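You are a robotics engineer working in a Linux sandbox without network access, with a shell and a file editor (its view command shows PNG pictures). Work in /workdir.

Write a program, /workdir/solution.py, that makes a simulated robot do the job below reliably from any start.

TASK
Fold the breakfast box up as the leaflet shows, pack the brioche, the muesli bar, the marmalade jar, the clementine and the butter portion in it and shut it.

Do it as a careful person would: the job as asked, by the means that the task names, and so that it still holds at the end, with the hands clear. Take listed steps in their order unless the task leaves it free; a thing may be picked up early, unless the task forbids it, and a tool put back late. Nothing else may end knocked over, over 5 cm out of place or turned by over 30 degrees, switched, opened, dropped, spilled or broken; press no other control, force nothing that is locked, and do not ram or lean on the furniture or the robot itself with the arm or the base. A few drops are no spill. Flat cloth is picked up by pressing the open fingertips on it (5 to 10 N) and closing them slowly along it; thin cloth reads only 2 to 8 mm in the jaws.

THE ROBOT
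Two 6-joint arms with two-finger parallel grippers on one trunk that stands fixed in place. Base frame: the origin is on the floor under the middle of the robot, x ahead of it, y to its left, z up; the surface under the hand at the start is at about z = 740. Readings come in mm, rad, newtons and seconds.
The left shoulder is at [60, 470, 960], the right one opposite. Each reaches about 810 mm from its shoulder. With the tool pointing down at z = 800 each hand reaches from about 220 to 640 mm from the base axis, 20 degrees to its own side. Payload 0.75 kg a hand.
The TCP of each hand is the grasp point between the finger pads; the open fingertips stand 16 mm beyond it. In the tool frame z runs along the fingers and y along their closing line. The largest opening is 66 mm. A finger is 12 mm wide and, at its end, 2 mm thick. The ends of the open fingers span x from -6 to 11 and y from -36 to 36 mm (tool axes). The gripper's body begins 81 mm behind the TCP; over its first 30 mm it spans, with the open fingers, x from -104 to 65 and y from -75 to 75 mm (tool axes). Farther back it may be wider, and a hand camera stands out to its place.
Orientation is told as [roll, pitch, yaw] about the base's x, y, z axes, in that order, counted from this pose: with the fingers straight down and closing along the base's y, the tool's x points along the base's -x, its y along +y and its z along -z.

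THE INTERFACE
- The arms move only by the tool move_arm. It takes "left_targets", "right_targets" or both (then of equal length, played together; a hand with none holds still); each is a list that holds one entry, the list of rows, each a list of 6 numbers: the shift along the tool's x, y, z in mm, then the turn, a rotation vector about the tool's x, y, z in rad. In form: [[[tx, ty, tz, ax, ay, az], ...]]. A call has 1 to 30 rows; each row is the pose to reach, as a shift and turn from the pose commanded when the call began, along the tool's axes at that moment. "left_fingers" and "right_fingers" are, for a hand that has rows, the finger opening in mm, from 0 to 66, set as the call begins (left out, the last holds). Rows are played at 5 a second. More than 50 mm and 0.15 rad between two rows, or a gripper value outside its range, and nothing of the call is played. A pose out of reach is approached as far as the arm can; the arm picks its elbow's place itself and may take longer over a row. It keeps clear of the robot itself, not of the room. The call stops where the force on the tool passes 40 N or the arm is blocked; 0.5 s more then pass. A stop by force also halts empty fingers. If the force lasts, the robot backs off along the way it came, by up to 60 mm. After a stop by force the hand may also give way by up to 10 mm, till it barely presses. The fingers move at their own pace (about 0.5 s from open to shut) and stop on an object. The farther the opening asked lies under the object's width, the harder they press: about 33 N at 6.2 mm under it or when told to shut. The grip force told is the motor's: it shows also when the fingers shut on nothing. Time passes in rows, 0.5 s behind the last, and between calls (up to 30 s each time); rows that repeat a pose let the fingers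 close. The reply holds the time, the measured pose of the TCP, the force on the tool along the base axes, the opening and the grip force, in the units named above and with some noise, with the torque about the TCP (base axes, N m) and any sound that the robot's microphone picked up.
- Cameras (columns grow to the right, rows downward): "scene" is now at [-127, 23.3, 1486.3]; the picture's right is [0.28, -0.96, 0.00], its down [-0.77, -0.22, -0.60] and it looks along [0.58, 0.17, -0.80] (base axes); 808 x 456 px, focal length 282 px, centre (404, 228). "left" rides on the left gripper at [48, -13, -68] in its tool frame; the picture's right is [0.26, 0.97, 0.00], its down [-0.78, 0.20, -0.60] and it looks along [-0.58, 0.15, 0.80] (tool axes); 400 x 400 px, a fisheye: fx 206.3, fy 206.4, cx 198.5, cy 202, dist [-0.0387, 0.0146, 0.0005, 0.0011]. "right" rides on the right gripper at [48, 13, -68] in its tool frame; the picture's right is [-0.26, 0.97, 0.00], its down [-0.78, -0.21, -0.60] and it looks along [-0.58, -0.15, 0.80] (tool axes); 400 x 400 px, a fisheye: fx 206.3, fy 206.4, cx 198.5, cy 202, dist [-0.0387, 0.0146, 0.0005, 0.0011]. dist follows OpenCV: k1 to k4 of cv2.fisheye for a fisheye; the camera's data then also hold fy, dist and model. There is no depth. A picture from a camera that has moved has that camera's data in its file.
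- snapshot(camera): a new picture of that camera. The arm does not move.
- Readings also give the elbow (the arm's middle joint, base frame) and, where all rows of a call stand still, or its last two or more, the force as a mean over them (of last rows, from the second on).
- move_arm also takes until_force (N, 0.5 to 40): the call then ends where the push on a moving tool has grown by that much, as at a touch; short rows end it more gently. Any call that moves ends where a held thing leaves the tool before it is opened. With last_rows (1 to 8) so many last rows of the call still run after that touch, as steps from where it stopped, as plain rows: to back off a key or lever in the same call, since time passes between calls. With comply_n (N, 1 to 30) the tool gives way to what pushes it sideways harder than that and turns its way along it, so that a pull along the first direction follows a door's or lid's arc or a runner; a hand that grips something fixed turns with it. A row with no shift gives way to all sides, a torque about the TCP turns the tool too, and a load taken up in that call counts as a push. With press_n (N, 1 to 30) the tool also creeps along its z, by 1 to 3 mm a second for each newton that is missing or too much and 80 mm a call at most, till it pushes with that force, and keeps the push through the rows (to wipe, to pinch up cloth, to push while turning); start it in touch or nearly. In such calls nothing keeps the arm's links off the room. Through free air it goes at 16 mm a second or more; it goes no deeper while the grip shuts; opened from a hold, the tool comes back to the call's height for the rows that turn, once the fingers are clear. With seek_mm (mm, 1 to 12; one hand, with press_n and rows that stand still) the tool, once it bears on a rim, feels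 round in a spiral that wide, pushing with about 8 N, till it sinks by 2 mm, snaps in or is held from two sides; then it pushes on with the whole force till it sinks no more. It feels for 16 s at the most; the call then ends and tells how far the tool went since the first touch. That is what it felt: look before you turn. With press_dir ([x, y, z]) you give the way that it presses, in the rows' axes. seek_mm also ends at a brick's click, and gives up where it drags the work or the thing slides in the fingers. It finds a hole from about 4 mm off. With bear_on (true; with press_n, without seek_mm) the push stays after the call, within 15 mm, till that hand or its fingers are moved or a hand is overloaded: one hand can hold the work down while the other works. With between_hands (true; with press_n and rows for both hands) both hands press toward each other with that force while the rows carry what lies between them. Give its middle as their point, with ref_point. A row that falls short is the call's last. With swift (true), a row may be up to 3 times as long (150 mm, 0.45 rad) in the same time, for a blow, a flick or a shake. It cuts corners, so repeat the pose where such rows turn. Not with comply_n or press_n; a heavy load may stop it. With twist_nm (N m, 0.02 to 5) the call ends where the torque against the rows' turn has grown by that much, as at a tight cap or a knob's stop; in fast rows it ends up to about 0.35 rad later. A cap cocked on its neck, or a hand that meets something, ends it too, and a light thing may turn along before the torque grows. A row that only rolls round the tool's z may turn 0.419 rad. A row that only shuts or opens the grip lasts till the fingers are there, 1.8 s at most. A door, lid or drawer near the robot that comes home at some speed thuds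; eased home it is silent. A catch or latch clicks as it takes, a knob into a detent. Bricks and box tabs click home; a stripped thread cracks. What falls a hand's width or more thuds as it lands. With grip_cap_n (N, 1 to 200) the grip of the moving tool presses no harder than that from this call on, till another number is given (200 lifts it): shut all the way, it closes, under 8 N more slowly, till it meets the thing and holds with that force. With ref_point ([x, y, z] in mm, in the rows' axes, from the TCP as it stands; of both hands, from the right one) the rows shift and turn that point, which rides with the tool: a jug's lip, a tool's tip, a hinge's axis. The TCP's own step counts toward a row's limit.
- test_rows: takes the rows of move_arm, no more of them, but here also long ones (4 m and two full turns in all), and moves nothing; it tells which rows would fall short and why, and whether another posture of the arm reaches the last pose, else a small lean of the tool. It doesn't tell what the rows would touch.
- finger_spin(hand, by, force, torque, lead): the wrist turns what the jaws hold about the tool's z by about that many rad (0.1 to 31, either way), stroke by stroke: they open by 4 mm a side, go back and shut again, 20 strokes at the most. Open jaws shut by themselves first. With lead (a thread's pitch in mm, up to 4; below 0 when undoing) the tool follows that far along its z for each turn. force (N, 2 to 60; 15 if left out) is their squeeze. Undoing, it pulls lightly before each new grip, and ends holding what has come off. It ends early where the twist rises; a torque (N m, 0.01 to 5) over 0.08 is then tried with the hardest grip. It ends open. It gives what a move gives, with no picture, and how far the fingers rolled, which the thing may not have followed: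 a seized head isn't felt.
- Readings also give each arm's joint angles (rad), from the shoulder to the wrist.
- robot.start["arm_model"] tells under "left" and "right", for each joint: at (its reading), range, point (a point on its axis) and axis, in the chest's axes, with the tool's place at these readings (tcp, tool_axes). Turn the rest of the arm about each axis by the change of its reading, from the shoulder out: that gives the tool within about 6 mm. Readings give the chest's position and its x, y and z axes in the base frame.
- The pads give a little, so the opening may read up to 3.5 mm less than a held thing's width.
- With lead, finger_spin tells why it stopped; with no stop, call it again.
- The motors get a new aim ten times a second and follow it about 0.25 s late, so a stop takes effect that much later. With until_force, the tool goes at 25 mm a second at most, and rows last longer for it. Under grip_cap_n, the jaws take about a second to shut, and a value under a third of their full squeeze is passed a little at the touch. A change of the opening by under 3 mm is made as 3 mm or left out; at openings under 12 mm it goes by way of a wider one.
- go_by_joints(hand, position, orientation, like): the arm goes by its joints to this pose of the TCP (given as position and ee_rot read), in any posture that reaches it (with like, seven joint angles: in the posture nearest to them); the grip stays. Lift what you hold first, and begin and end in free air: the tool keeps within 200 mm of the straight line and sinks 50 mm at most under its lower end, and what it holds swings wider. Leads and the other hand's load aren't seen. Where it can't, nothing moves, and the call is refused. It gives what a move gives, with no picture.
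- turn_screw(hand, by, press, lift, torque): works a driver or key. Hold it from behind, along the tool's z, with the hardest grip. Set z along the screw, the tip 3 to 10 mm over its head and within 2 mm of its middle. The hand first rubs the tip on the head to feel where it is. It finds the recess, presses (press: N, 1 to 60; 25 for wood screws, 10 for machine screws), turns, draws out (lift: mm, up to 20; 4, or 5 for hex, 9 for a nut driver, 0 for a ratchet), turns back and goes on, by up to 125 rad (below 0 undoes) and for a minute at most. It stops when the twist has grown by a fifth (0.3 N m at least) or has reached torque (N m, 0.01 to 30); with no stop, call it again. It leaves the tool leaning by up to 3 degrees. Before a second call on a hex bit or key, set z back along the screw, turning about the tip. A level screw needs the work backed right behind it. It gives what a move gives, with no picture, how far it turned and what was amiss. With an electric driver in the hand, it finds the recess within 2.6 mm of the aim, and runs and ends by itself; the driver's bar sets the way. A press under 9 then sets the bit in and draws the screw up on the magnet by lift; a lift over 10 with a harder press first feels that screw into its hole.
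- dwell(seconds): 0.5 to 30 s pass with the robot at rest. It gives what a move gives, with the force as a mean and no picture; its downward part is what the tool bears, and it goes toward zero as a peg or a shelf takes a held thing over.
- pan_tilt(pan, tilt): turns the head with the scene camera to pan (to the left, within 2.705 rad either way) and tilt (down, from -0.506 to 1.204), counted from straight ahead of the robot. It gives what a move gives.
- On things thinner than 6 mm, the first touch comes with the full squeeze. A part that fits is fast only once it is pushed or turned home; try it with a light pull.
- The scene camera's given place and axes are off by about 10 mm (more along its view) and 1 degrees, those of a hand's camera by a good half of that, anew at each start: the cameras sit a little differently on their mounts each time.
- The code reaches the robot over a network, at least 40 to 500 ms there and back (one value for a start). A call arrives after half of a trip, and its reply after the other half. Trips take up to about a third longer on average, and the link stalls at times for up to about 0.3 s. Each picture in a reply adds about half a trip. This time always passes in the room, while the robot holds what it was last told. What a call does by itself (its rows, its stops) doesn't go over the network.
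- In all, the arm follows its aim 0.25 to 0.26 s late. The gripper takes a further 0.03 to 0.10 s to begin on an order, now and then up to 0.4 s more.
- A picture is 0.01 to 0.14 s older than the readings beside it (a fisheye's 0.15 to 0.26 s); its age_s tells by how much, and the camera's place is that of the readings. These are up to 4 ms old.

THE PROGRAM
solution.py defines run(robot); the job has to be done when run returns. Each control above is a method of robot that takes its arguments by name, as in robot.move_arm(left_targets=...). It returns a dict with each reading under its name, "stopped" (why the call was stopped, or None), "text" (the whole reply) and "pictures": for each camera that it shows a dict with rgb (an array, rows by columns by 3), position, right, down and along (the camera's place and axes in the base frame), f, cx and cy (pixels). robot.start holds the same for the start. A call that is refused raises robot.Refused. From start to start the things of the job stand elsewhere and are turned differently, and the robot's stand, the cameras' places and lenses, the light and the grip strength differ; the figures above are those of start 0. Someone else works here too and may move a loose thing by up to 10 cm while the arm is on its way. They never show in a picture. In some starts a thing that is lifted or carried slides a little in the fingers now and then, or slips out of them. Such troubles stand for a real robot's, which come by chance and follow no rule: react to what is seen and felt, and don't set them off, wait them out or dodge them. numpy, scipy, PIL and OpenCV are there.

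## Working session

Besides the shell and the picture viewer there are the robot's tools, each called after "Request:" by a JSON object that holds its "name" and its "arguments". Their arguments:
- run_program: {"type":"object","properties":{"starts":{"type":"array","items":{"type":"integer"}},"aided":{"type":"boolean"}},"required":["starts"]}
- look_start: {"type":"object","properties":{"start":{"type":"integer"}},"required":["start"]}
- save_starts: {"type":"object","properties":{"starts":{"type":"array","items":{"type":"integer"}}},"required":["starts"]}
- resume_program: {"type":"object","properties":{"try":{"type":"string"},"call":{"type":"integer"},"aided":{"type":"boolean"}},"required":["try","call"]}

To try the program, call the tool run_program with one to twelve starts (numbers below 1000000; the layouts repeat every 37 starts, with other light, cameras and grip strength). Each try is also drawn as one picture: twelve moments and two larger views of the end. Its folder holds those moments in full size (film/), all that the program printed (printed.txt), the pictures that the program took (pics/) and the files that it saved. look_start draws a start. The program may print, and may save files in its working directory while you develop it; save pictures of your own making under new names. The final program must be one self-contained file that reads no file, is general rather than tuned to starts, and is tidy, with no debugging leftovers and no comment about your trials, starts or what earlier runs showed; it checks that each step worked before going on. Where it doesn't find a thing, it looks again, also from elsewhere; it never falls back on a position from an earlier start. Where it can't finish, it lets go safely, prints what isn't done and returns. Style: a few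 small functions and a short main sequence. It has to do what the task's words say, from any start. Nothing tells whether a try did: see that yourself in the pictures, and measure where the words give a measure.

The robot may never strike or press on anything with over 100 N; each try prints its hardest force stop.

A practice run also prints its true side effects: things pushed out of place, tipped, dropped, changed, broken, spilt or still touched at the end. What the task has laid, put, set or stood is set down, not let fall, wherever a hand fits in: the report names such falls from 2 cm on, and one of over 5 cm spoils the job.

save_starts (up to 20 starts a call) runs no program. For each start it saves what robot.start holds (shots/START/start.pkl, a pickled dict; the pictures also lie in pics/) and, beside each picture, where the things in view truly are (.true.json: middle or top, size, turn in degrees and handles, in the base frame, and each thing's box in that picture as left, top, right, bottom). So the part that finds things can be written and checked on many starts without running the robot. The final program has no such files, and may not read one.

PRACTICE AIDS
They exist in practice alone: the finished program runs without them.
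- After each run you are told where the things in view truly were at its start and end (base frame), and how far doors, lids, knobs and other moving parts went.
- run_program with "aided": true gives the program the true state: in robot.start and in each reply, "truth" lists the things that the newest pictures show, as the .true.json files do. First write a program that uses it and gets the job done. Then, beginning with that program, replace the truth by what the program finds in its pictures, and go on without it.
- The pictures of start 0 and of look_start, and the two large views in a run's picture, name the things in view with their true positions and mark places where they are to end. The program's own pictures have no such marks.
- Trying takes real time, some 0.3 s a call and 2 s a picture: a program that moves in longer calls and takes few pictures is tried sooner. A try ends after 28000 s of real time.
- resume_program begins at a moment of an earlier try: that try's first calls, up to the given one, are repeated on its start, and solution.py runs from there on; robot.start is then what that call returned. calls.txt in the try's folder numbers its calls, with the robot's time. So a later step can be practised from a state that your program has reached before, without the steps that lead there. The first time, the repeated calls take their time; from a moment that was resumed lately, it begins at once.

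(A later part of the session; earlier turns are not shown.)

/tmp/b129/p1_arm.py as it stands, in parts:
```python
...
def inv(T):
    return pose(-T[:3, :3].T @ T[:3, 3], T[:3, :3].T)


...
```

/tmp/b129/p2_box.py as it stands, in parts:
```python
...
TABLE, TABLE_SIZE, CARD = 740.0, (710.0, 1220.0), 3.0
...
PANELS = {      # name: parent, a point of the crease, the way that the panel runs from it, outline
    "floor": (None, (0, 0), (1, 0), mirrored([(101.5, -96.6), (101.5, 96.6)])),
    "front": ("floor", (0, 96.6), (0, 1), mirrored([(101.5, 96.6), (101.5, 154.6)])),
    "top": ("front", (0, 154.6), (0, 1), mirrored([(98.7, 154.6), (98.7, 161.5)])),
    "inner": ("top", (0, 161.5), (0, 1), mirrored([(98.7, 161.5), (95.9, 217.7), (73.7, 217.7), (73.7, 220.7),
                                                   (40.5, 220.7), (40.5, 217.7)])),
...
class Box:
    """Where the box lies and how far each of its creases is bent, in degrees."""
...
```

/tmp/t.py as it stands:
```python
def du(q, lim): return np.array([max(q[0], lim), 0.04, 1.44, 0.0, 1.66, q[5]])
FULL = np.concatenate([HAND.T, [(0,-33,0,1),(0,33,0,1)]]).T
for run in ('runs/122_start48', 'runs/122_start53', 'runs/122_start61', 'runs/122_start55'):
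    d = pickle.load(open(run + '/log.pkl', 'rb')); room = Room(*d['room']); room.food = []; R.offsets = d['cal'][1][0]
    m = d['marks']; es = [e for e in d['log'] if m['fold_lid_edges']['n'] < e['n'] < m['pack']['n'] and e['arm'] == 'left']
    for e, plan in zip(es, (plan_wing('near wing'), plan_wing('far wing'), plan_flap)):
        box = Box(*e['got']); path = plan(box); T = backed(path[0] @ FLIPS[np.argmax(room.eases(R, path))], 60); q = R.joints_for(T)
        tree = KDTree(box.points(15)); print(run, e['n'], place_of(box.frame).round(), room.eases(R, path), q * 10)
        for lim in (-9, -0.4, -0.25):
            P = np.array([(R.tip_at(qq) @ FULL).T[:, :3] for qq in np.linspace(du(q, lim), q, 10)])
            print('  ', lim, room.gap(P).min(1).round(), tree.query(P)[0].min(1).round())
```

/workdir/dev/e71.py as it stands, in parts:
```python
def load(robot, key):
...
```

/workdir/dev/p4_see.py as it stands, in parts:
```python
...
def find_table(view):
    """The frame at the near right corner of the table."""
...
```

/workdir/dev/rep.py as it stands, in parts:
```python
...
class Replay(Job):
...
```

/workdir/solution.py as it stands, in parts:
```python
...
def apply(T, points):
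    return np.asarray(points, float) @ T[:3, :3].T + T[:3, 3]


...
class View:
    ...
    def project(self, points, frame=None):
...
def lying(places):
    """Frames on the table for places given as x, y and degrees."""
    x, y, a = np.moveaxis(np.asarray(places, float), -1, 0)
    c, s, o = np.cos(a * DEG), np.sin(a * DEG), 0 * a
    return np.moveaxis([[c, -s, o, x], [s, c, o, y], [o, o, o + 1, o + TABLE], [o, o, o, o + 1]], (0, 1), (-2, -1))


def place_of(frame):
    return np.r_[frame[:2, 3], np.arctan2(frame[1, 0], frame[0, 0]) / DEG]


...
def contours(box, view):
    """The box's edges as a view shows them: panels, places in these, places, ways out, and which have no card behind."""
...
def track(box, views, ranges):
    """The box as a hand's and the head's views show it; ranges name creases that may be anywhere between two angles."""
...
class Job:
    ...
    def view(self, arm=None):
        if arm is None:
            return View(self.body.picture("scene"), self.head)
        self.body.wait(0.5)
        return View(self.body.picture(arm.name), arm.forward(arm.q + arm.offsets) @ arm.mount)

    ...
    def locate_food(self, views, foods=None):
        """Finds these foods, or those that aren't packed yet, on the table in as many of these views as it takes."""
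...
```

```bash
cd /workdir; sed -n 1,75p dev/p4_see.py; sed -n 255,363p dev/p4_see.py; cat dev/rep.py
```

```text
# ---------------------------------------------------------------- seeing

MOUNTS = {name: pose((47.8, 13.3 * s, -68), Rotation.from_matrix(
    [[-0.256 * s, -0.776, -0.5765], [0.967, -0.205 * s, -0.153 * s], [0, -0.5965, 0.8027]]).as_matrix())
    for name, s in (("left", -1), ("right", 1))}
FINGER_EDGES = (((8.8, 3.4, 13.7), (16.1, 18.9, -22.8), 14), ((-21.5, 5.5, -39.6), (-2.7, 0.4, 12.0), 18),
                ((2.8, 0.0, 16.0), (7.0, 0.1, 16.1), 3))


class View:
    """A picture and the pose of its camera."""

    def __init__(self, picture, frame=None):
        self.lens, self.frame, self.distant = picture, frame, "dist" not in picture
        if frame is None:
            axes = np.transpose([picture["right"], picture["down"], picture["along"]])
            self.frame = pose(picture["position"], Rotation.from_matrix(axes).as_matrix())
        self.rgb = cv2.GaussianBlur(np.asarray(picture["rgb"], np.float32), (0, 0), 0.7)
        self.tone = np.log(self.rgb + 12)
        self.brown = self.tone[..., 0] - self.tone[..., 2]

    def project(self, points, frame=None):
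        frame, lens = self.frame if frame is None else frame, self.lens
        c = (points - frame[:3, 3]) @ frame[:3, :3]
        scale = 1 / np.maximum(c[..., 2], 1)
        if "dist" in lens:
            r = np.hypot(c[..., 0], c[..., 1]) + 1e-9
            angle = np.arctan2(r, c[..., 2])
            scale = angle * np.polyval([*lens["dist"][::-1], 1], angle ** 2) / r
        return c[..., :2] * scale[..., None] * (lens["f"], lens.get("fy", lens["f"])) + (lens["cx"], lens["cy"])

    def profiles(self, points, outs, reach, frame=None):
        """Lines of pixels across edges, a quarter pixel apart: their places, their colours and their directions."""
        at = self.project(points, frame)
        normals = unit(self.project(points + outs, frame) - at)
        pixels = at[:, None] + normals[:, None] * np.arange(-reach - 2, reach + 2.1, 0.25)[:, None]
        return pixels, sample(self.rgb, pixels), normals


def sample(image, pixels):
    """The values of an image at an array of pixels; 0 outside it."""
    flat = pixels.reshape(-1, 2).astype(np.float32)
    block = np.resize(flat, (len(flat) // 4096 + 1, 4096, 2))
    values = cv2.remap(image, block, None, cv2.INTER_LINEAR)
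    return values.reshape(-1, *image.shape[2:])[:len(flat)].reshape(pixels.shape[:-1] + image.shape[2:])


def grid(*axes):
    return np.stack(np.meshgrid(*axes, indexing="ij"), -1).reshape(-1, len(axes)).astype(float)


def lying(places):
    """Frames on the table for places given as x, y and degrees."""
    x, y, a = np.moveaxis(np.asarray(places, float), -1, 0)
    c, s, o = np.cos(a * DEG), np.sin(a * DEG), 0 * a
    return np.moveaxis([[c, -s, o, x], [s, c, o, y], [o, o, o + 1, o + TABLE], [o, o, o, o + 1]], (0, 1), (-2, -1))


def place_of(frame):
    return np.r_[frame[:2, 3], np.arctan2(frame[1, 0], frame[0, 0]) / DEG]


def spread(places, points):
    frames = lying(places)
    return points @ np.swapaxes(frames[:, :3, :3], 1, 2) + frames[:, None, :3, 3]


def search(score, middle, span, step, rounds=3):
    """The parameters with the best score, on ever finer grids."""
    middle, span, step = (np.array(v, float) for v in (middle, span, step))
    for _ in range(rounds):
        trials = middle + grid(*(np.arange(-n, n + 1) for n in np.round(span / step))) * step
        scores = np.concatenate([score(part) for part in np.array_split(trials, len(trials) // 2000 + 1)])
        fingers = [(arm, view, match_fingers(view, arm.mount, opening, min(reach - 1, 6)))
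                   for arm in shots for view, _, opening in shots[arm]]
        x = solve(errors, x, spreads, reach / 6)
    return adopt(x)


def shift_box(box, views, span):
    """The box moved, within this span, to where its outline stands out best."""
    rims = []
    for view in views:
        *_, points, outs, outermost = contours(box, view)
        rims.append([apply(inv(box.frame), (points + d * outs)[outermost][::5]) for d in (-7, 7)])

    def score(places):
        total = 0
        for view, rim in zip(views, rims):
            inner, outer = (view.project(spread(places, points)) for points in rim)
            step = np.clip(sample(view.brown, inner) - sample(view.brown, outer), -0.3, 0.3)
            total = total + (step * (sample(view.rgb[..., 2], outer) > 70)).sum(1)
        return total
    return Box(lying(search(score, place_of(box.frame), (span, span, span / 4), (9, 9, 3), 2)[0]), box.angles)


def fit_box(box, views, doubts, reaches):
    """Fits the box's place and its doubtful creases (degrees) to its edges, sought within these reaches (mm)."""
    def model(x):
        return Box(lying(place_of(box.frame) + x[:3]), box.angles).folded({n: box.angles[n] + d for n, d in zip(doubts, x[6:])})

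    def errors(x):
        frames = model(x).frames()
        return np.concatenate([misfit(view, pose(x[3:6] * view.distant) @ view.frame, carried(frames[panels], local), found, normals)
                               / (1 + view.distant) for view, (panels, local, found, normals, _) in zip(views, matches)])

    x = np.zeros(6 + len(doubts))
    for reach in reaches:
        matches = [match_card(view, model(x), max(3, reach * (0.35 if view.distant else 1.3))) for view in views]
        x = solve(errors, x, np.array([20, 20, 5, 1, 1, 1, *doubts.values()], float), max(0.5, reach / 6))
    return model(x)


def support(box, views):
    """For each panel, how many points of its edges are seen in their place and how many are not."""
    seen, missed, frames = np.zeros(len(PANELS)), np.zeros(len(PANELS)), box.frames()
    for view in views:
        panels, local, found, normals, others = match_card(view, box, 3)
        close = np.exp(-(misfit(view, None, carried(frames[panels], local), found, normals) / 3) ** 2)
        np.add.at(seen, panels, close)
        np.add.at(missed, others, 1)
    return seen, missed


def likeliest(boxes, views):
    """The first of these boxes, unless another fits the views clearly better."""
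    return max(boxes, key=lambda box: np.subtract(*support(box, views)).sum() + 4 * (box is boxes[0]))


def track(box, views, ranges):
    """The box as a hand's and the head's views show it; ranges name creases that may be anywhere between two angles."""
    fits = []
    for span in (0, 54, 135):
        fits.append(fit_box(shift_box(box, views[-1:], span), views[-1:], {}, (12, 6, 3)))
        seen, missed = support(fits[-1], views[-1:])
        if seen.sum() > max(150, 6 * missed.sum()):
            break
    box, doubts = likeliest(fits, views), {name: 1 for name in ("far", "near", "back") if box.angles[name] > 10}
    for name, (low, high) in ranges.items():
        box = likeliest([box] + [box.folded({name: angle}) for angle in np.arange(low, high, 4)], views)
        if low <= box.angles[name] <= high:
            doubts[name] = 10
    return fit_box(box, views, doubts, (6, 3, 2))


def track_lid(box, view):
    """The box as the head sees it when its lid may be shut, ajar or sprung open."""
    box = fit_box(box.folded({"back": 88, "lid": 92, "flap": 82}), [view], {}, (12, 6, 3))
    lids = [(88, 76)] + [(back, lid) for back in range(30, 64, 3) for lid in range(28, 64, 3)]
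    return likeliest([box] + [box.folded({"back": back, "lid": lid}) for back, lid in lids], [view])


def likeness(view, colours):
    """How much each pixel looks like one of these colours, from 0 to 1."""
    table = sample(view.tone, view.project(grid(range(220, 700, 12), range(-200, 400, 12), [TABLE])))
    red, green, blue = np.moveaxis(view.tone - np.median(table[table[:, 2] >= np.sort(table[:, 2])[-50] - 0.2], 0), -1, 0)
    ratios = ((red - green) + 1j * (green - blue))[..., None] / np.array(colours)
    alike = np.interp(np.abs(ratios), (0.3, 0.7, 1.5, 2.6), (0, 1, 1, 0)) * np.exp(-(ratios.imag * np.abs(colours) / 0.11) ** 2)
    return (alike * (ratios.real > 0)).max(-1).astype(np.float32) * (view.rgb.max(-1) > 60)


def unlike_card(view, box):
    """How much each pixel differs from the box's floor, from 0 to 1."""
    floor = sample(view.tone, view.project(apply(box.frame, grid(range(-70, 91, 10), range(-150, 61, 10), [CARD]))))
    brown = floor[:, 0] - floor[:, 2]
    red, green, blue = np.moveaxis(view.tone - np.median(floor[brown >= min(0.3, brown.max())], 0), -1, 0)
    return np.clip((np.linalg.norm([red - green, green - blue, np.maximum(red - 0.08, 0)], axis=0) - 0.11) / 0.04, 0, 1)


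def find_food(food, view, mask, vacant, middle, span):
    """The frame at which a food shows best in a vacant part of the table, and how well it does, from 0 to 1."""
    patches = []
    for slab, colours in food.patches:
        points = grid(*(np.linspace(-1, 1, 5 + side // 5) * (side / 2 + 9) for side in slab[:2]), [0])
        weights = np.clip(-slab_gap(points, *slab) / 4, -1, 1)
        patches.append((likeness(view, colours) * mask, points + UP * slab[2], weights / weights[weights > 0].sum()))

    def score(places):
        fits = [sample(image, view.project(spread(places, points))) @ weights for image, points, weights in patches]
        return np.maximum(fits, 0).prod(0) ** (1 / len(fits)) * vacant(lying(places)[:, :3, 3])
    place, best = search(score, (*middle, 0), (span, span, 0 if food.round else 90), (13, 13, 20), 4)
    return lying(place), best
import sys, glob, json, pickle, os, re
src = ''.join(open(f'/workdir/dev/{p}.py').read() for p in 'p1_arm p2_box p2b_food p3_room p4_see p5_fold p6_front p7_lid p7b_pack p8_job p9_run'.split())
exec(src); dbg_food = rp = st = fp = lambda *a: None
np.set_printoptions(suppress=True, precision=1, linewidth=200)
class Replay(Job):
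    def __init__(s, run):
        s.dir = f'/workdir/runs/{run}/pics/'; start = pickle.load(open('/workdir/shots/84/start.pkl', 'rb'))
        s.arms = {n: Arm(n, start) for n in ('left', 'right')}
        s.given = {n: inv(a.reading) @ View(start['pictures'][n]).frame for n, a in s.arms.items()}
        s.files = {int(os.path.basename(f).split('_')[0]): f for f in glob.glob(s.dir + '*.png') if '/000_' not in f}; s.ns = sorted(s.files)
        cache = s.dir + '../cal.pkl'
        if not os.path.exists(cache):
            first = [n for n in s.ns if 'left' in s.files[n]][0]
            scene = View(s.pic([n for n in s.ns if n < first][-1])); blank, _ = find_blank(scene); shots = {}
            for name, arm in s.arms.items():
                shots[arm] = [(View(s.pic(n)), s.q(n), 66.) for n in s.ns if name in s.files[n]][:5]
            box = calibrate(scene, blank, shots)
            pickle.dump((box.frame, scene.frame, find_leaflet(scene), find_table(scene), [(a.offsets, a.mount) for a in s.arms.values()]), open(cache, 'wb'))
        F, s.head, lf, tb, cal = pickle.load(open(cache, 'rb')); s.box, s.room = Box(F), Room(lf, tb)
        for a, c in zip(s.arms.values(), cal): a.offsets, a.mount = c
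    def name(s, n): return s.files[n][:-4].split('_')[-1]
    def pic(s, n): return dict(json.load(open(s.files[n][:-3] + 'json')), rgb=cv2.imread(s.files[n])[..., ::-1].copy())
    def q(s, n): return s.arms[s.name(n)].joints(View(s.pic(n)).frame @ inv(s.given[s.name(n)]))
    def tip(s, n): return s.arms[s.name(n)].tip_at(s.q(n))
    def v(s, n):
        if s.name(n) == 'scene': return View(s.pic(n), s.head)
        a = s.arms[s.name(n)]; return View(s.pic(n), a.forward(s.q(n) + a.offsets) @ a.mount)
def overlay(view, boxes, k=2):
    im = cv2.resize(np.asarray(view.lens['rgb']), None, fx=k, fy=k, interpolation=cv2.INTER_CUBIC)
    for b, c in zip(boxes, ((0, 255, 0), (255, 0, 0), (0, 80, 255))):
        P = (view.project(contours(b, view)[2]) + .5) * k - .5
        for p in P: cv2.circle(im, tuple(np.clip(p, -9, 5000).round().astype(int).tolist()), 1, c, -1)
    if 'dist' not in view.lens:
        x, y = np.clip(P.mean(0).astype(int) - 250, 0, np.array(im.shape[1::-1]) - 500); im = im[y:y + 500, x:x + 500]
    return cv2.resize(im, (500, 500), interpolation=cv2.INTER_AREA)
def show(*ims): cv2.imwrite('/tmp/o.png', np.hstack(ims)[..., ::-1])
exec(open(sys.argv[1]).read()) if len(sys.argv) > 1 else exec(sys.stdin.read())
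```

```bash
cd /workdir; ls runs/140_start143/pics | grep png | sed 's/.png//' | sort -n | awk -F_ '$1>480 && $1<860 {printf "%s%s ", $1, substr($2,1,1)}'; echo; cat dev/vv.py; cat dev/dbg.py | head -70
```

```text
481s 485l 486s 492r 493s 503s 507l 508s 514r 515s 524s 528r 529s 535r 536s 538s 539s 542r 550r 551s 555s 556s 560r 568r 569s 573s 574s 577l 584s 585s 589l 599s 600s 604r 612r 613s 617s 618s 621l 631s 632s 635r 643r 644s 648s 649s 652l 662s 663s 667r 675r 676s 680s 683r 686r 689r 692r 694s 695s 698r 701r 704r 707r 709s 710s 713r 716r 719r 722r 724s 725s 728l 732l 736l 740l 744l 748r 752r 756r 761r 765r 771s 772s 774s 775s 779l 783l 787l 791l 795l 799r 802r 805r 808r 810s 811s 815l 819l 823l 827l 831l 835r 839r 843r 846r 849r 852r 855s 856s 
import cv2, numpy as np, glob, sys
d = sys.argv[1]; ims = []
for n in sys.argv[2:]:
    f = glob.glob(f'/workdir/runs/{d}/pics/{int(n):03d}_*.png')[0]; im = cv2.imread(f)
    if 'scene' in f: im = cv2.resize(im[130:330, 330:530], (400, 400), interpolation=cv2.INTER_CUBIC)
    cv2.putText(im, n, (3, 15), 0, .5, (0, 255, 255)); ims.append(im)
while len(ims) % 3: ims.append(ims[0] * 0)
cv2.imwrite('/tmp/o.png', np.vstack([np.hstack(ims[i:i + 3]) for i in range(0, len(ims), 3)]))

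# ---- debugging aids
import pickle, json
np.set_printoptions(suppress=True, precision=1, linewidth=200)
SHORT = {'left side':'far','right side':'near','left front ear':'farFE','right front ear':'nearFE','left back ear':'farBE','right back ear':'nearBE','front wall':'front','wall top':'top','inner wall':'inner','back wall':'back','lid':'lid','left lid wing':'farW','right lid wing':'nearW','lid flap':'flap'}
def tbox(truth):
    t = [t for t in truth if t['name'] == 'breakfast box'][0]
    B = pose((t['centre'][0], t['centre'][1], 740), rz((t['yaw'] - 180) * DEG))
    H = {SHORT[x['name'][14:]]: x for x in truth if x['name'][14:] in SHORT}
    P = [((0, 0), t['centre'])] + [(FLAT[k], x['centre']) for k, x in H.items() if k in FLAT and x['centre'][2] < 746]
    if len(P) > 2:
        f = lambda d: np.r_[np.concatenate([(apply(B @ pose((d[0], d[1], 0), rz(d[2] * DEG)), (*p, 0)) - c)[:2] for p, c in P]), d[2]]
        d = least_squares(f, np.zeros(3), loss='cauchy').x
        B = B @ pose((d[0], d[1], 0), rz(d[2] * DEG))
    return B
FLAT = dict(far=(130.5, 0), near=(-130.5, 0), front=(0, 125.6), back=(0, -125.6), lid=(0, -246.1), flap=(0, -362.7))
def tang(b, k): return ([t['now'] for t in b.reply['truth'] if SHORT.get(t['name'][14:]) == k] + [np.nan])[0]
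_seen = {}
def tstate(truth):
    o = ''
    for t in truth or []:
        n = t['name'][14:]
        if t['name'] == 'breakfast box': o += f"box{[int(c) for c in t['centre']]} {(t['yaw'])%360-180:.0f} t{t['tilt']} "
        if n in SHORT and abs(t['now'] - _seen.get(n, 0)) > 1.5: _seen[n] = t['now']; o += f"{SHORT[n]}={t['now']:.0f} "
    return o
def say(b, tag, arm, B):
    r = b.reply; x = [l for l in r['text'].split('\n') if not l.startswith(('left_', 'right_', 'chest', 'head', 'time_s', 'left joints', 'right joints', 'stops so'))]
    print(f"{tag:8s} tip{apply(inv(B), arm.tip[:3, 3])} aim{apply(inv(B), arm.aim[:3, 3])} F{(B[:3,:3].T @ arm.force).round(0)} o{arm.opening} g{r[arm.name + '_finger_force']} | {tstate(r.get('truth'))}", *x)
def felt(a):
    e = a.joints(a.told) - a.q - a.lead(a.goal); w = 1 / np.array([3, 20, 10, 4, 4, 4])
    A = np.array([a.strain_for(a.q, f) for f in np.eye(3)]).T
    return np.linalg.lstsq(A * w[:, None], e * w, rcond=None)[0]
OFFS = {12: ([-33.8, -2.0, -6.0, 65.3, 43.7, -36.2], [-6.7, -14.1, 17.2, 44.0, -31.2, -35.6]), 26: ([11.8,12.7,-10.5,-54.2,12.2,-47.0], [-7.0,1.6,-10.9,19.2,18.9,-8.0])}
def setup(robot, n):
    b = Body(Counting(robot)); b.left.offsets, b.right.offsets = np.array(OFFS[n]) / 1000
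    return b, b.left, b.right
_play = Body.play
def _play2(self, *a, **k):
    ok = _play(self, *a, **k)
    if not ok: print('  !!', *[l[:160] for l in self.reply['text'].split('\n') if 'reach' in l or 'stopped' in l])
    return ok
Body.play = _play2
LONG = dict(farFE='far front ear', nearFE='near front ear', farBE='far back ear', nearBE='near back ear', farW='far wing', nearW='near wing')
_ang = {}; _last = [None]
def truebox(b, look=None):
    tr = b.robot.snapshot(camera=look)['truth'] if look else b.reply['truth']
    _last[0] = tr
    for t in tr:
        k = SHORT.get(t['name'][14:])
        if k: _ang[LONG.get(k, k)] = t['now']
    return Box(tbox(tr), {**dict.fromkeys(PANELS, 0.0), **_ang})
def rp(b, tag, arm):
    e = arm.tip[:3, 3] - arm.aim[:3, 3]
    snd = [l for l in b.reply['text'].split('\n') if 'heard' in l]
    print(tag, f"e{e.round().astype(int)} F{arm.force.round().astype(int)} o{arm.opening:.0f}", tstate(b.reply.get('truth')), *snd)
NCALL = [0]
class Counting:
    def __init__(s, r): s.r = r
    def __getattr__(s, k):
        v = getattr(s.r, k)
        if k in ('start', 'Refused'): return v
        NCALL[0] += 1; return v
```

```bash
cd /workdir; python dev/vv.py 140_start143 535 538 539 542 550 555 556 560 568 573 675 680
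```

```text
(no output)
```

View /tmp/o.png

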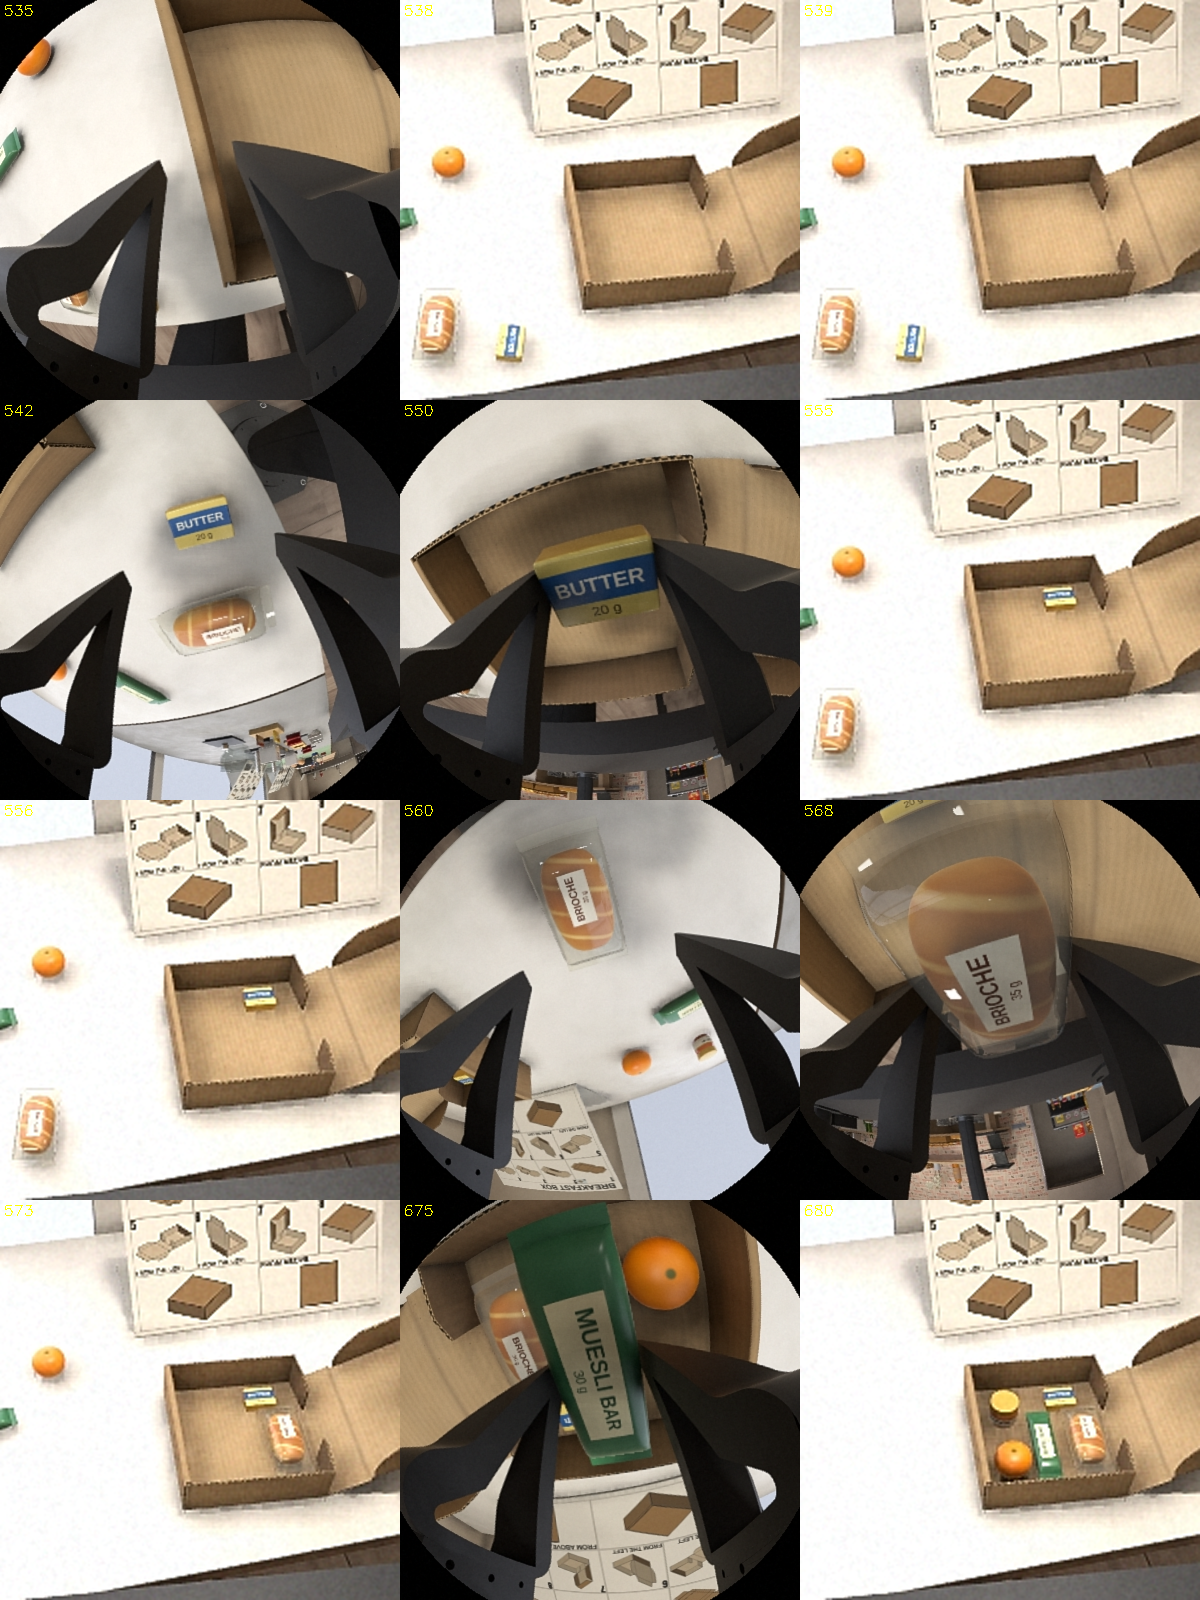

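```bash
cd /workdir; sed -n 30,82p dev/p2_box.py; sed -n 1,45p dev/p3_room.py; cat > /tmp/a.py <<'E'
j=Replay('140_start143')
v=j.v(680)
A={n:90. for n in PANELS}; A.update({'back':27,'lid':0,'flap':78,'far back ear':85,'near back ear':85})
A[list(PANELS)[0]]=0
print(list(PANELS))
b=Box(lying((420,-200,5)),A)
b=track(b,[v],{'back':(10,50),'lid':(-10,20)}); j.box=b
print(place_of(b.frame),b.angles, place_of(j.room.table))
def dbg_food(job,food,view,frame,c): print(food.name, place_of(frame), round(float(c),2), food.clearness, view.project(frame[:3,3]))
print([f.name for f in j.locate_food([v], j.room.food)])
im=cv2.resize(np.asarray(v.lens['rgb']),None,fx=2,fy=2,interpolation=cv2.INTER_CUBIC)
for p in (v.project(contours(b,v)[2])+.5)*2-.5: cv2.circle(im,tuple(p.round().astype(int).tolist()),1,(0,255,0),-1)
for f in j.room.food:
    if f.frame is not None: cv2.circle(im,tuple((v.project(f.frame[:3,3]+(0,0,16))*2).round().astype(int).tolist()),20,(255,0,0),1)
P=v.project(apply(j.room.table,[(0,0,0),(TABLE_SIZE[0],0,0),(*TABLE_SIZE[:2],0),(0,TABLE_SIZE[1],0)]))*2
cv2.polylines(im,[P.round().astype(np.int32)],True,(0,0,255))
cv2.imwrite('/tmp/o.png',im[...,::-1])
E
python dev/rep.py /tmp/a.py; grep -n "TABLE_SIZE" solution.py; grep -n "def find_table" -A13 solution.py
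```

```text
            (104, 93.2), (157.7, 93.2), (157.7, 133.2), (147.6, 153.3), (104, 153.3))])
EARS = "far back ear", "near front ear", "near back ear", "far front ear"


@lru_cache(1000)
def folding(name, angle):
    _, point, way, _ = PANELS[name]
    return turn(np.array([*point, CARD / 2]), (way[1], -way[0], 0), angle * DEG)


class Box:
    """Where the box lies and how far each of its creases is bent, in degrees."""

    def __init__(self, frame, angles=None):
        self.frame, self.angles = frame, dict(angles or dict.fromkeys(PANELS, 0.0))

    def placed(self, name):
        """The motion that takes a panel from the drawing of the blank to its place."""
        parent = PANELS[name][0]
        return self.placed(parent) @ folding(name, self.angles[name]) if parent else self.frame

    def frames(self):
        return np.array([self.placed(name) for name in PANELS])

    def folded(self, angles):
        return Box(self.frame, {**self.angles, **angles})

    def outline(self, name, z=CARD / 2):
        return apply(self.placed(name), [(x, y, z) for x, y in PANELS[name][3]])

    def points(self, count=10):
        """Points spread over all panels."""
        edges = [np.linspace(P, np.roll(P, 1, 0), count, endpoint=False).reshape(-1, 3) for P in map(self.outline, PANELS)]
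        return np.concatenate([E + (E.mean(0) - E) * t for E in edges for t in np.linspace(0, 1, count // 3, endpoint=False)])

    def crease(self, name):
        """The frame of a panel's crease: y along it, x the way of the unbent panel, z out of its inner face."""
        parent, point, way, _ = PANELS[name]
        return self.placed(parent) @ pose((*point, CARD / 2), rz(np.arctan2(way[1], way[0])))


def gripping(x, y, heading):
    """A hand that holds a panel by its faces, in its crease's frame, with the fingers pointing this way (degrees)."""
    return pose((x, y, 0), rz(heading * DEG) @ np.array([[0, 0, 1], [1, 0, 0], [0, 1, 0]]))


def bent(angle):
    return pose(R=ry(-angle * DEG))


def across(p, lean=0.0, tilt=0.0, flip=1):
    """A hand in a crease's frame that closes across the crease, leaning away from it and tilted along it."""
    return pose(p, ry(lean * DEG) @ rx(tilt * DEG) @ rz(-flip * 90 * DEG) @ DOWN)


# ---------------------------------------------------------------- room to work in

HAND = np.array([(x, y, z, 1) for xs, w, zs in (((-32, 24), 75, (-86, -112)), ((-108,), 22, (-101, -151)),
                                                ((61,), 28, (-72, -110)), ((-45, 45), 45, (-260,)))
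                 for x in xs for y in (-w, w) for z in zs], float).T
LEAFLET_WIDTH, LEAFLET_HEIGHT, LEAFLET_SLOPE = 420.0, 270.0, 0.45


def platform_gap(points):
    """How far points lie from the robot's own platform, which overhangs the table."""
    return np.maximum(points[..., 0] - 190, np.abs(points[..., 2] - 805) - 45)


class Room:
    """What stands round the box: the leaflet, the table with the wall on its right, and the food."""

    def __init__(self, leaflet, table):
        self.leaflet, self.table, self.food = leaflet, table, breakfast()

    @property
    def loose(self):
        return [food for food in self.food if not food.packed]

    def gap(self, points):
        x, y, z = np.moveaxis(apply(inv(self.leaflet), points), -1, 0)
        leaflet = np.maximum(np.maximum(LEAFLET_SLOPE * z - x, np.abs(y) - LEAFLET_WIDTH / 2), z - LEAFLET_HEIGHT)
        return np.minimum(leaflet, apply(inv(self.table), points)[..., 1])

    def eases(self, arm, path, on_card=True):
        """For each way round of the hand: 1 or more if the path is comfortable, under 0 if it can't be done."""
        out, path = [], np.concatenate([backed(path[..., :1, :, :], 60), path], -3)
        inset, _, height = np.moveaxis(apply(inv(self.table), path[..., :3, 3]), -1, 0)
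        backing = np.minimum(np.where(height < 4, inset / 15 - 1.3, np.inf), (path[..., 0, 3] - 250) / 25) + 3 * (not on_card)
        for flip in FLIPS:
            points = np.swapaxes((path @ flip)[..., :3, :] @ HAND, -1, -2)
            gap = np.minimum(np.minimum(self.gap(points) - 5, platform_gap(points)), 20 * (points[..., 2] - TABLE - CARD))
            q = arm.joints_for(path @ flip)
            slack, jump = np.minimum(q - Q_LOW, Q_HIGH - q).min(-1), np.abs(np.diff(q, axis=-2)).max((-1, -2)) > 4
            out.append(np.min([slack / 0.16, gap.min(-1) / 15, backing], (0, -1)) - 3 * jump)
        return np.array(out)

    def ease(self, arm, path):
        return self.eases(arm, path).max(0)
['floor', 'front', 'top', 'inner', 'back', 'lid', 'flap', 'far', 'far wing', 'far front ear', 'far back ear', 'near', 'near wing', 'near front ear', 'near back ear']
[ 423.  -182.5    0.1] {'floor': 0, 'front': 90.0, 'top': 90.0, 'inner': 90.0, 'back': np.float64(27.229942670388652), 'lid': np.float64(0.1518475877904616), 'flap': 78, 'far': np.float64(89.85531349322144), 'far wing': 90.0, 'far front ear': 90.0, 'far back ear': 85, 'near': np.float64(87.98073862234342), 'near wing': 90.0, 'near front ear': 90.0, 'near back ear': 85} [ 222.7 -892.     6. ]
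muesli bar [ 558.  -293.1   54.8] 0.0 0.28 [476.4 212.7]
butter portion [  58.2 -341.8 -108.9] 0.0 0.28 [556.7 379.8]
clementine [ 221.4 -174.2    0. ] 0.02 0.38 [463.2 317.3]
marmalade jar [ 216.6 -263.3    0. ] 0.05 0.5 [499.5 315.3]
brioche [ 233.  -341.8  -86.7] 0.44 0.42 [528.2 306. ]
['brioche']
324:TABLE, TABLE_SIZE, CARD = 740.0, (710.0, 1220.0), 3.0
724:    depth, width = TABLE_SIZE
1488:    gap = np.min([clear - 10, others, x - 10, TABLE_SIZE[1] - 15 - y, job.room.gap(outline)], (0, 2))
1686:            return in_sight & (x > 0) & (x < TABLE_SIZE[0]) & (y < TABLE_SIZE[1]) & (nearest(others, points) > 8)
722:def find_table(view):
723-    """The frame at the near right corner of the table."""
724-    depth, width = TABLE_SIZE
725-    sides = [((150, width, 0), (depth - 30, width, 0), (0, 1, 0)), ((150, 0, 0), (depth - 30, 0, 0), (0, -1, 0)),
726-             ((depth, 30, 0), (depth, width - 30, 0), (1.5, 0, 0))]
727-    tone = cv2.GaussianBlur(view.tone, (0, 0), 1.5)
728-
729-    def score(places):
730-        inner, outer = (sample(tone, view.project(spread(places, np.concatenate(
731-            [np.linspace(a, b, 16) + d * np.array(out) for a, b, out in sides])))) for d in (-14, 10))
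732-        return np.sqrt(np.minimum(np.abs(inner - outer).max(-1), 0.4)).mean(1)
733-    return lying(search(score, (200, -850, 0), (170, 350, 16), (17, 14, 2))[0])
734-
735-
```

View /tmp/o.png

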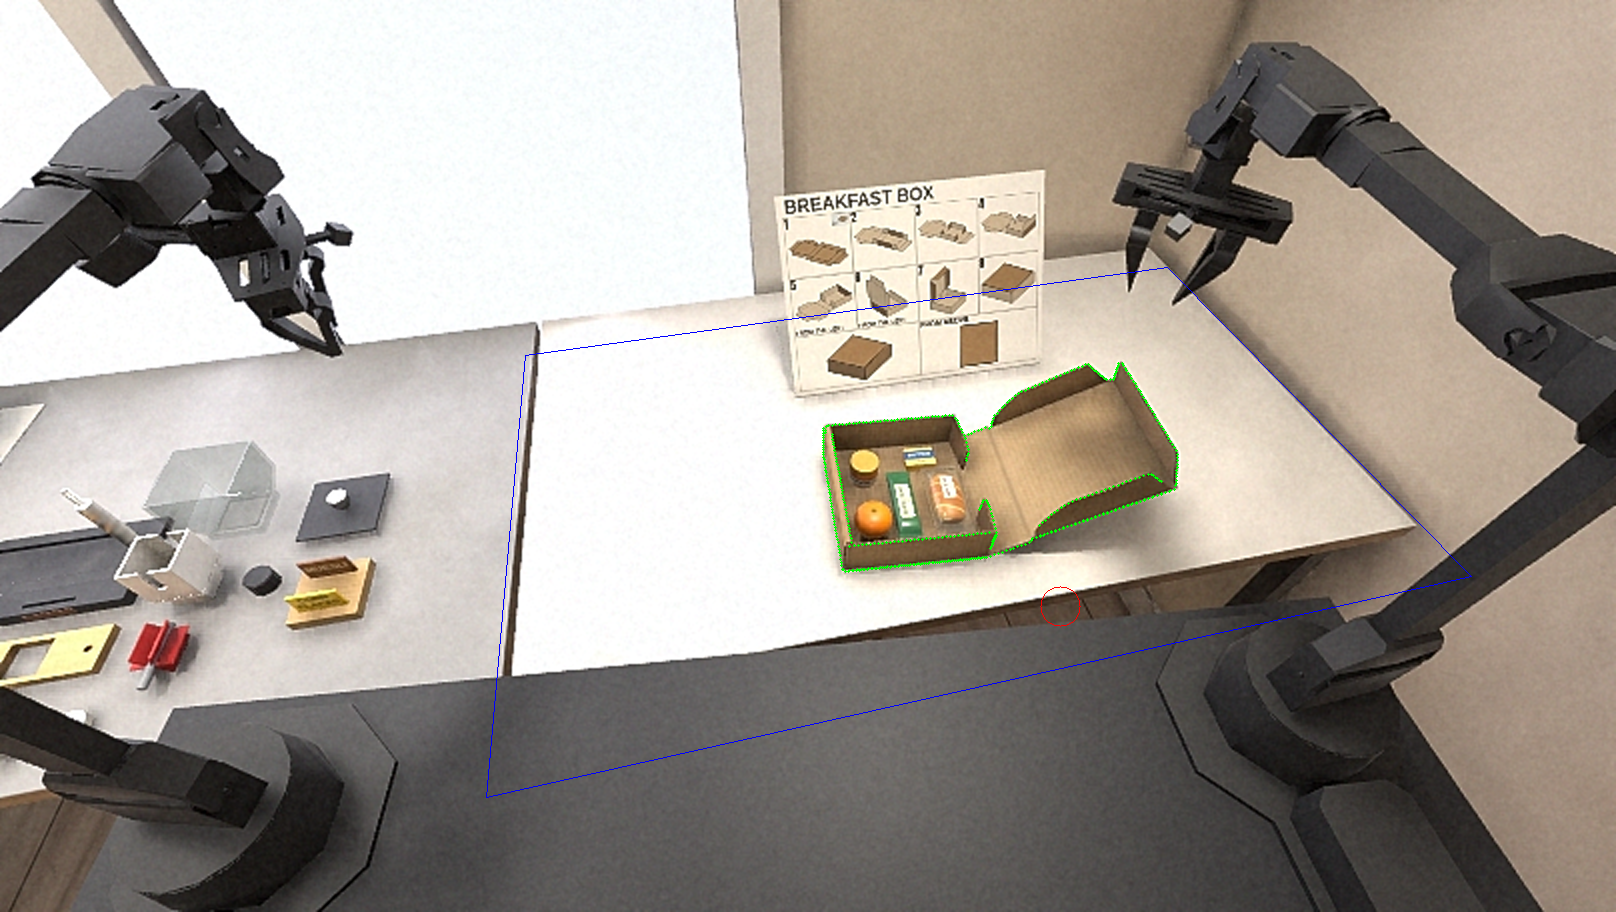

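```bash
cd /workdir; nproc; ls shots | sort -n | tr '\n' ' '; echo; ls runs/*/cal.pkl | wc -l; for d in runs/*; do if [ -f $d/pics/005_scene.png ] && [ -f $d/pics/008_left.png -o -f $d/pics/009_left.png -o -f $d/pics/007_left.png ]; then echo -n "$(basename $d) "; fi; done; ls shots/84 shots/84/pics; python -c "
import json;d=json.load(open('shots/84/pics/000_scene.true.json'));print(str(d)[:600]); print([t['name'] for t in (d if isinstance(d,list) else d['things'])])"
```

```text
2
0 1 2 3 4 5 6 7 8 9 10 11 12 13 14 15 16 17 18 19 20 21 22 23 24 25 26 27 28 29 30 31 32 33 34 35 36 64 83 84 89 
50
088_start11 088_start16 088_start22 088_start26 088_start29 088_start3 088_start36 088_start7 089_start11 089_start16 089_start22 089_start26 089_start29 089_start7 091_start11 091_start22 091_start26 091_start29 091_start3 091_start7 095_start12 095_start26 095_start3 095_start36 095_start7 096_start36 096_start7 104_start0 104_start1 104_start2 104_start4 104_start5 104_start6 109_start1 109_start10 109_start11 109_start2 109_start3 109_start5 109_start8 109_start9 111_start10 111_start12 111_start13 111_start14 111_start15 111_start16 111_start17 111_start2 111_start3 111_start9 114_start18 114_start19 114_start20 114_start21 114_start22 114_start23 114_start24 114_start25 114_start26 114_start9 119_start18 119_start27 119_start28 119_start29 119_start30 119_start31 119_start32 119_start33 119_start34 119_start35 119_start36 119_start7 122_start37 122_start38 122_start41 122_start42 122_start43 122_start45 122_start48 122_start50 122_start51 122_start53 122_start55 122_start61 123_start64 123_start68 123_start76 123_start77 123_start81 123_start83 123_start84 123_start85 123_start86 123_start89 123_start90 123_start91 127_start56 127_start57 127_start58 127_start59 127_start60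 127_start64 127_start83 127_start84 127_start86 127_start89 128_start100 128_start101 128_start102 128_start103 128_start104 128_start105 128_start106 128_start107 128_start108 128_start109 128_start110 128_start111 129_start112 129_start113 129_start114 129_start115 129_start116 129_start117 129_start118 129_start119 129_start120 129_start121 129_start139 129_start147 139_start122 139_start123 139_start124 139_start125 139_start126 139_start127 139_start128 139_start129 139_start130 139_start131 139_start132 139_start158 140_start133 140_start134 140_start135 140_start136 140_start137 140_start138 140_start140 140_start141 140_start142 140_start143 140_start144 140_start145 shots/84:
pics
start.pkl

shots/84/pics:
000_left.json
000_left.png
000_left.true.json
000_right.json
000_right.png
000_right.true.json
000_scene.json
000_scene.png
000_scene.true.json
{'time_s': 0.0, 'things': [{'name': 'breakfast box', 'centre': [264.0, -195.0, 741.0], 'size': [203.0, 193.0, 3.0], 'yaw': 165.0, 'tilt': 0, 'foot_top_z': [740.0, 743.0], 'box': [374, 216, 446, 275]}, {'name': 'brioche', 'centre': [520.0, 138.0, 757.0], 'size': [115.0, 52.0, 34.0], 'yaw': -144.0, 'tilt': 0, 'foot_top_z': [740.0, 774.0], 'box': [254, 195, 291, 224]}, {'name': 'breakfast box inside', 'top': [263.0, -197.0, 743.0], 'size': [176.0, 156.0], 'yaw': 165.0}, {'name': 'muesli bar', 'centre': [335.0, 146.0, 749.0], 'size': [115.0, 33.0, 18.0], 'yaw': 98.0, 'tilt': 0, 'foot_top_z': [740.
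['breakfast box', 'brioche', 'breakfast box inside', 'muesli bar', 'marmalade jar', 'clementine', 'butter portion', 'breakfast box front wall', 'breakfast box left side', 'breakfast box wall top', 'breakfast box left front ear', 'breakfast box inner wall', 'breakfast box right side', 'breakfast box right front ear', 'breakfast box back wall', 'breakfast box left back ear']
```

```bash
cd /workdir; cat > /tmp/c.py <<'E'
k=int(os.environ['K'])
runs=sorted(os.path.basename(d) for p in ('122','123','127','128','129','139','140') for d in glob.glob(f'/workdir/runs/{p}_start*'))
for r in runs[k::2]:
    try: Replay(r)
    except Exception as e: print(r,e)
E
export OMP_NUM_THREADS=1 OPENBLAS_NUM_THREADS=1; time ( (K=0 python dev/rep.py /tmp/c.py &  K=1 python dev/rep.py /tmp/c.py; wait) ); grep -n "\.table" solution.py
```

```text
460:        self.leaflet, self.table, self.food = leaflet, table, breakfast()
469:        return np.minimum(leaflet, apply(inv(self.table), points)[..., 1])
474:        inset, _, height = np.moveaxis(apply(inv(self.table), path[..., :3, 3]), -1, 0)
494:        score = np.minimum(gap.min(1) / 15, apply(inv(self.table), points[:, :12])[..., 0].min(1) / 30)
1485:    x, y, _ = np.moveaxis(apply(inv(job.room.table), outline), -1, 0)
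1681:            (x, y, _), eye = apply(inv(self.room.table), points).T, view.frame[:3, 3]
real	1m29.880s
user	2m35.705s
sys	0m13.806s
```

```bash
cd /workdir; cat > /tmp/t0.py <<'E'
runs=sorted(os.path.basename(d) for p in ('122','123','127','128','129','139','140') for d in glob.glob(f'/workdir/runs/{p}_start*'))
def holder(n):
    for f in glob.glob(f'/workdir/shots/{n%37}/pics/*.true.json'):
        for t in json.load(open(f))['things']:
            if t['name']=='card holder': return lying((*t['centre'][:2],t['yaw']+90))
def first_scene(j):
    first=[n for n in j.ns if 'left' in j.files[n]][0]
    return j.v([n for n in j.ns if n<first][-1])
E
cat /tmp/t0.py - > /tmp/t.py <<'E'
for r in sorted(runs,key=lambda r:int(r.split('start')[1])%37):
    n=int(r.split('start')[1]); j=Replay(r); v=first_scene(j); T=find_table(v); H=holder(n)
    print(r,n%37,place_of(T), place_of(inv(T)@H) if H is not None else '')
E
python dev/rep.py /tmp/t.py
```

```text
122_start37 0 [ 167.9 -853.1   -0.2] 
128_start111 0 [ 160.3 -848.4   -0.7] 
122_start38 1 [ 303.9 -812.7    6.2] 
129_start112 1 [ 322.8 -811.1    6.9] 
123_start76 2 [ 164.1 -836.    -3.6] 
129_start113 2 [ 158.4 -834.4   -3.8] 
123_start77 3 [ 203.8 -882.7   -1.1] 
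129_start114 3 [ 222.7 -878.    -0.7] 
122_start41 4 [ 258.6 -801.8    2.2] 
129_start115 4 [ 256.7 -800.2    2. ] 
122_start42 5 [ 171.7 -937.1   -3.1] 
129_start116 5 [ 152.8 -929.3   -3.8] 
122_start43 6 [  65.9 -893.6   -4.4] 
129_start117 6 [  90.4 -906.    -3.3] 
123_start81 7 [ 330.3 -857.8    5.8] 
129_start118 7 [ 322.8 -857.8    5.3] 
122_start45 8 [  96.1 -912.2   -5.8] 
129_start119 8 [  84.8 -909.1   -6.2] 
123_start83 9 [ 116.9 -912.2    1.3] 
127_start83 9 [ 122.6 -916.9    1.6] 
129_start120 9 [ 118.8 -909.1    1.3] 
123_start84 10 [  90.4 -859.3   -0.9] 
127_start84 10 [  90.4 -859.3   -0.9] 
129_start121 10 [  84.8 -857.8   -1.1] 
139_start158 10 [  92.3 -864.    -1.1] 
122_start48 11 [ 224.6 -761.3    4.9] 
123_start85 11 [ 217.  -766.     4.9] 
139_start122 11 [ 230.2 -769.1    5.6] 
123_start86 12 [ 164.1 -728.7    1.6] 
127_start86 12 [ 169.8 -730.2    1.8] 
139_start123 12 [ 179.2 -734.9    2.4] 
122_start50 13 [ 132.  -829.8   -4. ] 
139_start124 13 [ 118.8 -825.1   -4.7] 
122_start51 14 [ 149.  -926.2   -1.8] 
139_start125 14 [ 150.9 -927.8   -1.6] 
123_start89 15 [ 190.6 -868.7    4. ] 
127_start89 15 [ 190.6 -868.7    4. ] 
139_start126 15 [ 200.  -871.8    4.4] 
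122_start53 16 [ 234.  -724.     4.7] 
123_start90 16 [ 239.7 -727.1    4.9] 
139_start127 16 [ 243.4 -728.7    5.1] 
123_start91 17 [ 196.2 -806.4   -0.9] 
139_start128 17 [ 190.6 -803.3   -1.3] 
122_start55 18 [  92.3 -890.4   -3.1] 
139_start129 18 [  94.2 -888.9   -3.1] 
127_start56 19 [ 167.9 -809.6   -0.9] 
139_start130 19 [ 166.  -809.6   -0.9] 
127_start57 20 [ 239.7 -890.4    5.6] 
139_start131 20 [ 245.3 -892.     6. ] 
127_start58 21 [ 158.4 -803.3   -0.4] 
139_start132 21 [ 158.4 -800.2   -1.1] 
127_start59 22 [ 217.  -951.1    2.7] 
140_start133 22 [ 232.1 -958.9    3.6] 
127_start60 23 [  69.7 -801.8   -6.7] 
140_start134 23 [  84.8 -808.    -6. ] 
122_start61 24 [ 324.7 -770.7    7.1] 
140_start135 24 [ 319.  -767.6    6.9] 
140_start136 25 [ 164.1 -829.8   -2.4] 
128_start100 26 [ 296.3 -736.4    5.1] 
140_start137 26 [ 279.3 -730.2    4.4] 
123_start64 27 [ 252.9 -806.4    2. ] 
127_start64 27 [ 254.8 -808.     2.2] 
128_start101 27 [ 266.1 -809.6    2.4] 
140_start138 27 [ 269.9 -812.7    2.7] 
128_start102 28 [ 228.3 -798.7    1.3] 
129_start139 28 [ 234.  -795.6    1.3] 
128_start103 29 [ 243.4 -864.     3.8] 
140_start140 29 [ 237.8 -859.3    3.6] 
128_start104 30 [ 132.  -899.8   -4.2] 
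140_start141 30 [ 145.2 -898.2   -4.9] 
123_start68 31 [ 237.8 -725.6    2.4] 
128_start105 31 [ 247.2 -733.3    3.1] 
140_start142 31 [ 158.4 -725.6    2. ] 
128_start106 32 [ 254.8 -879.6    4.7] 
140_start143 32 [ 222.7 -892.     6. ] 
128_start107 33 [ 262.3 -784.7    6. ] 
140_start144 33 [ 254.8 -790.9    5.6] 
128_start108 34 [ 269.9 -811.1    4.2] 
140_start145 34 [ 271.8 -814.2    4.4] 
128_start109 35 [ 235.9 -822.     4.2] 
128_start110 36 [  169.8 -1008.7    -4.2] [ 182.  1422.9    1.2]
129_start147 36 [   60.2 -1011.8    -3.1] [ 318.7 1428.2    0.1]
```

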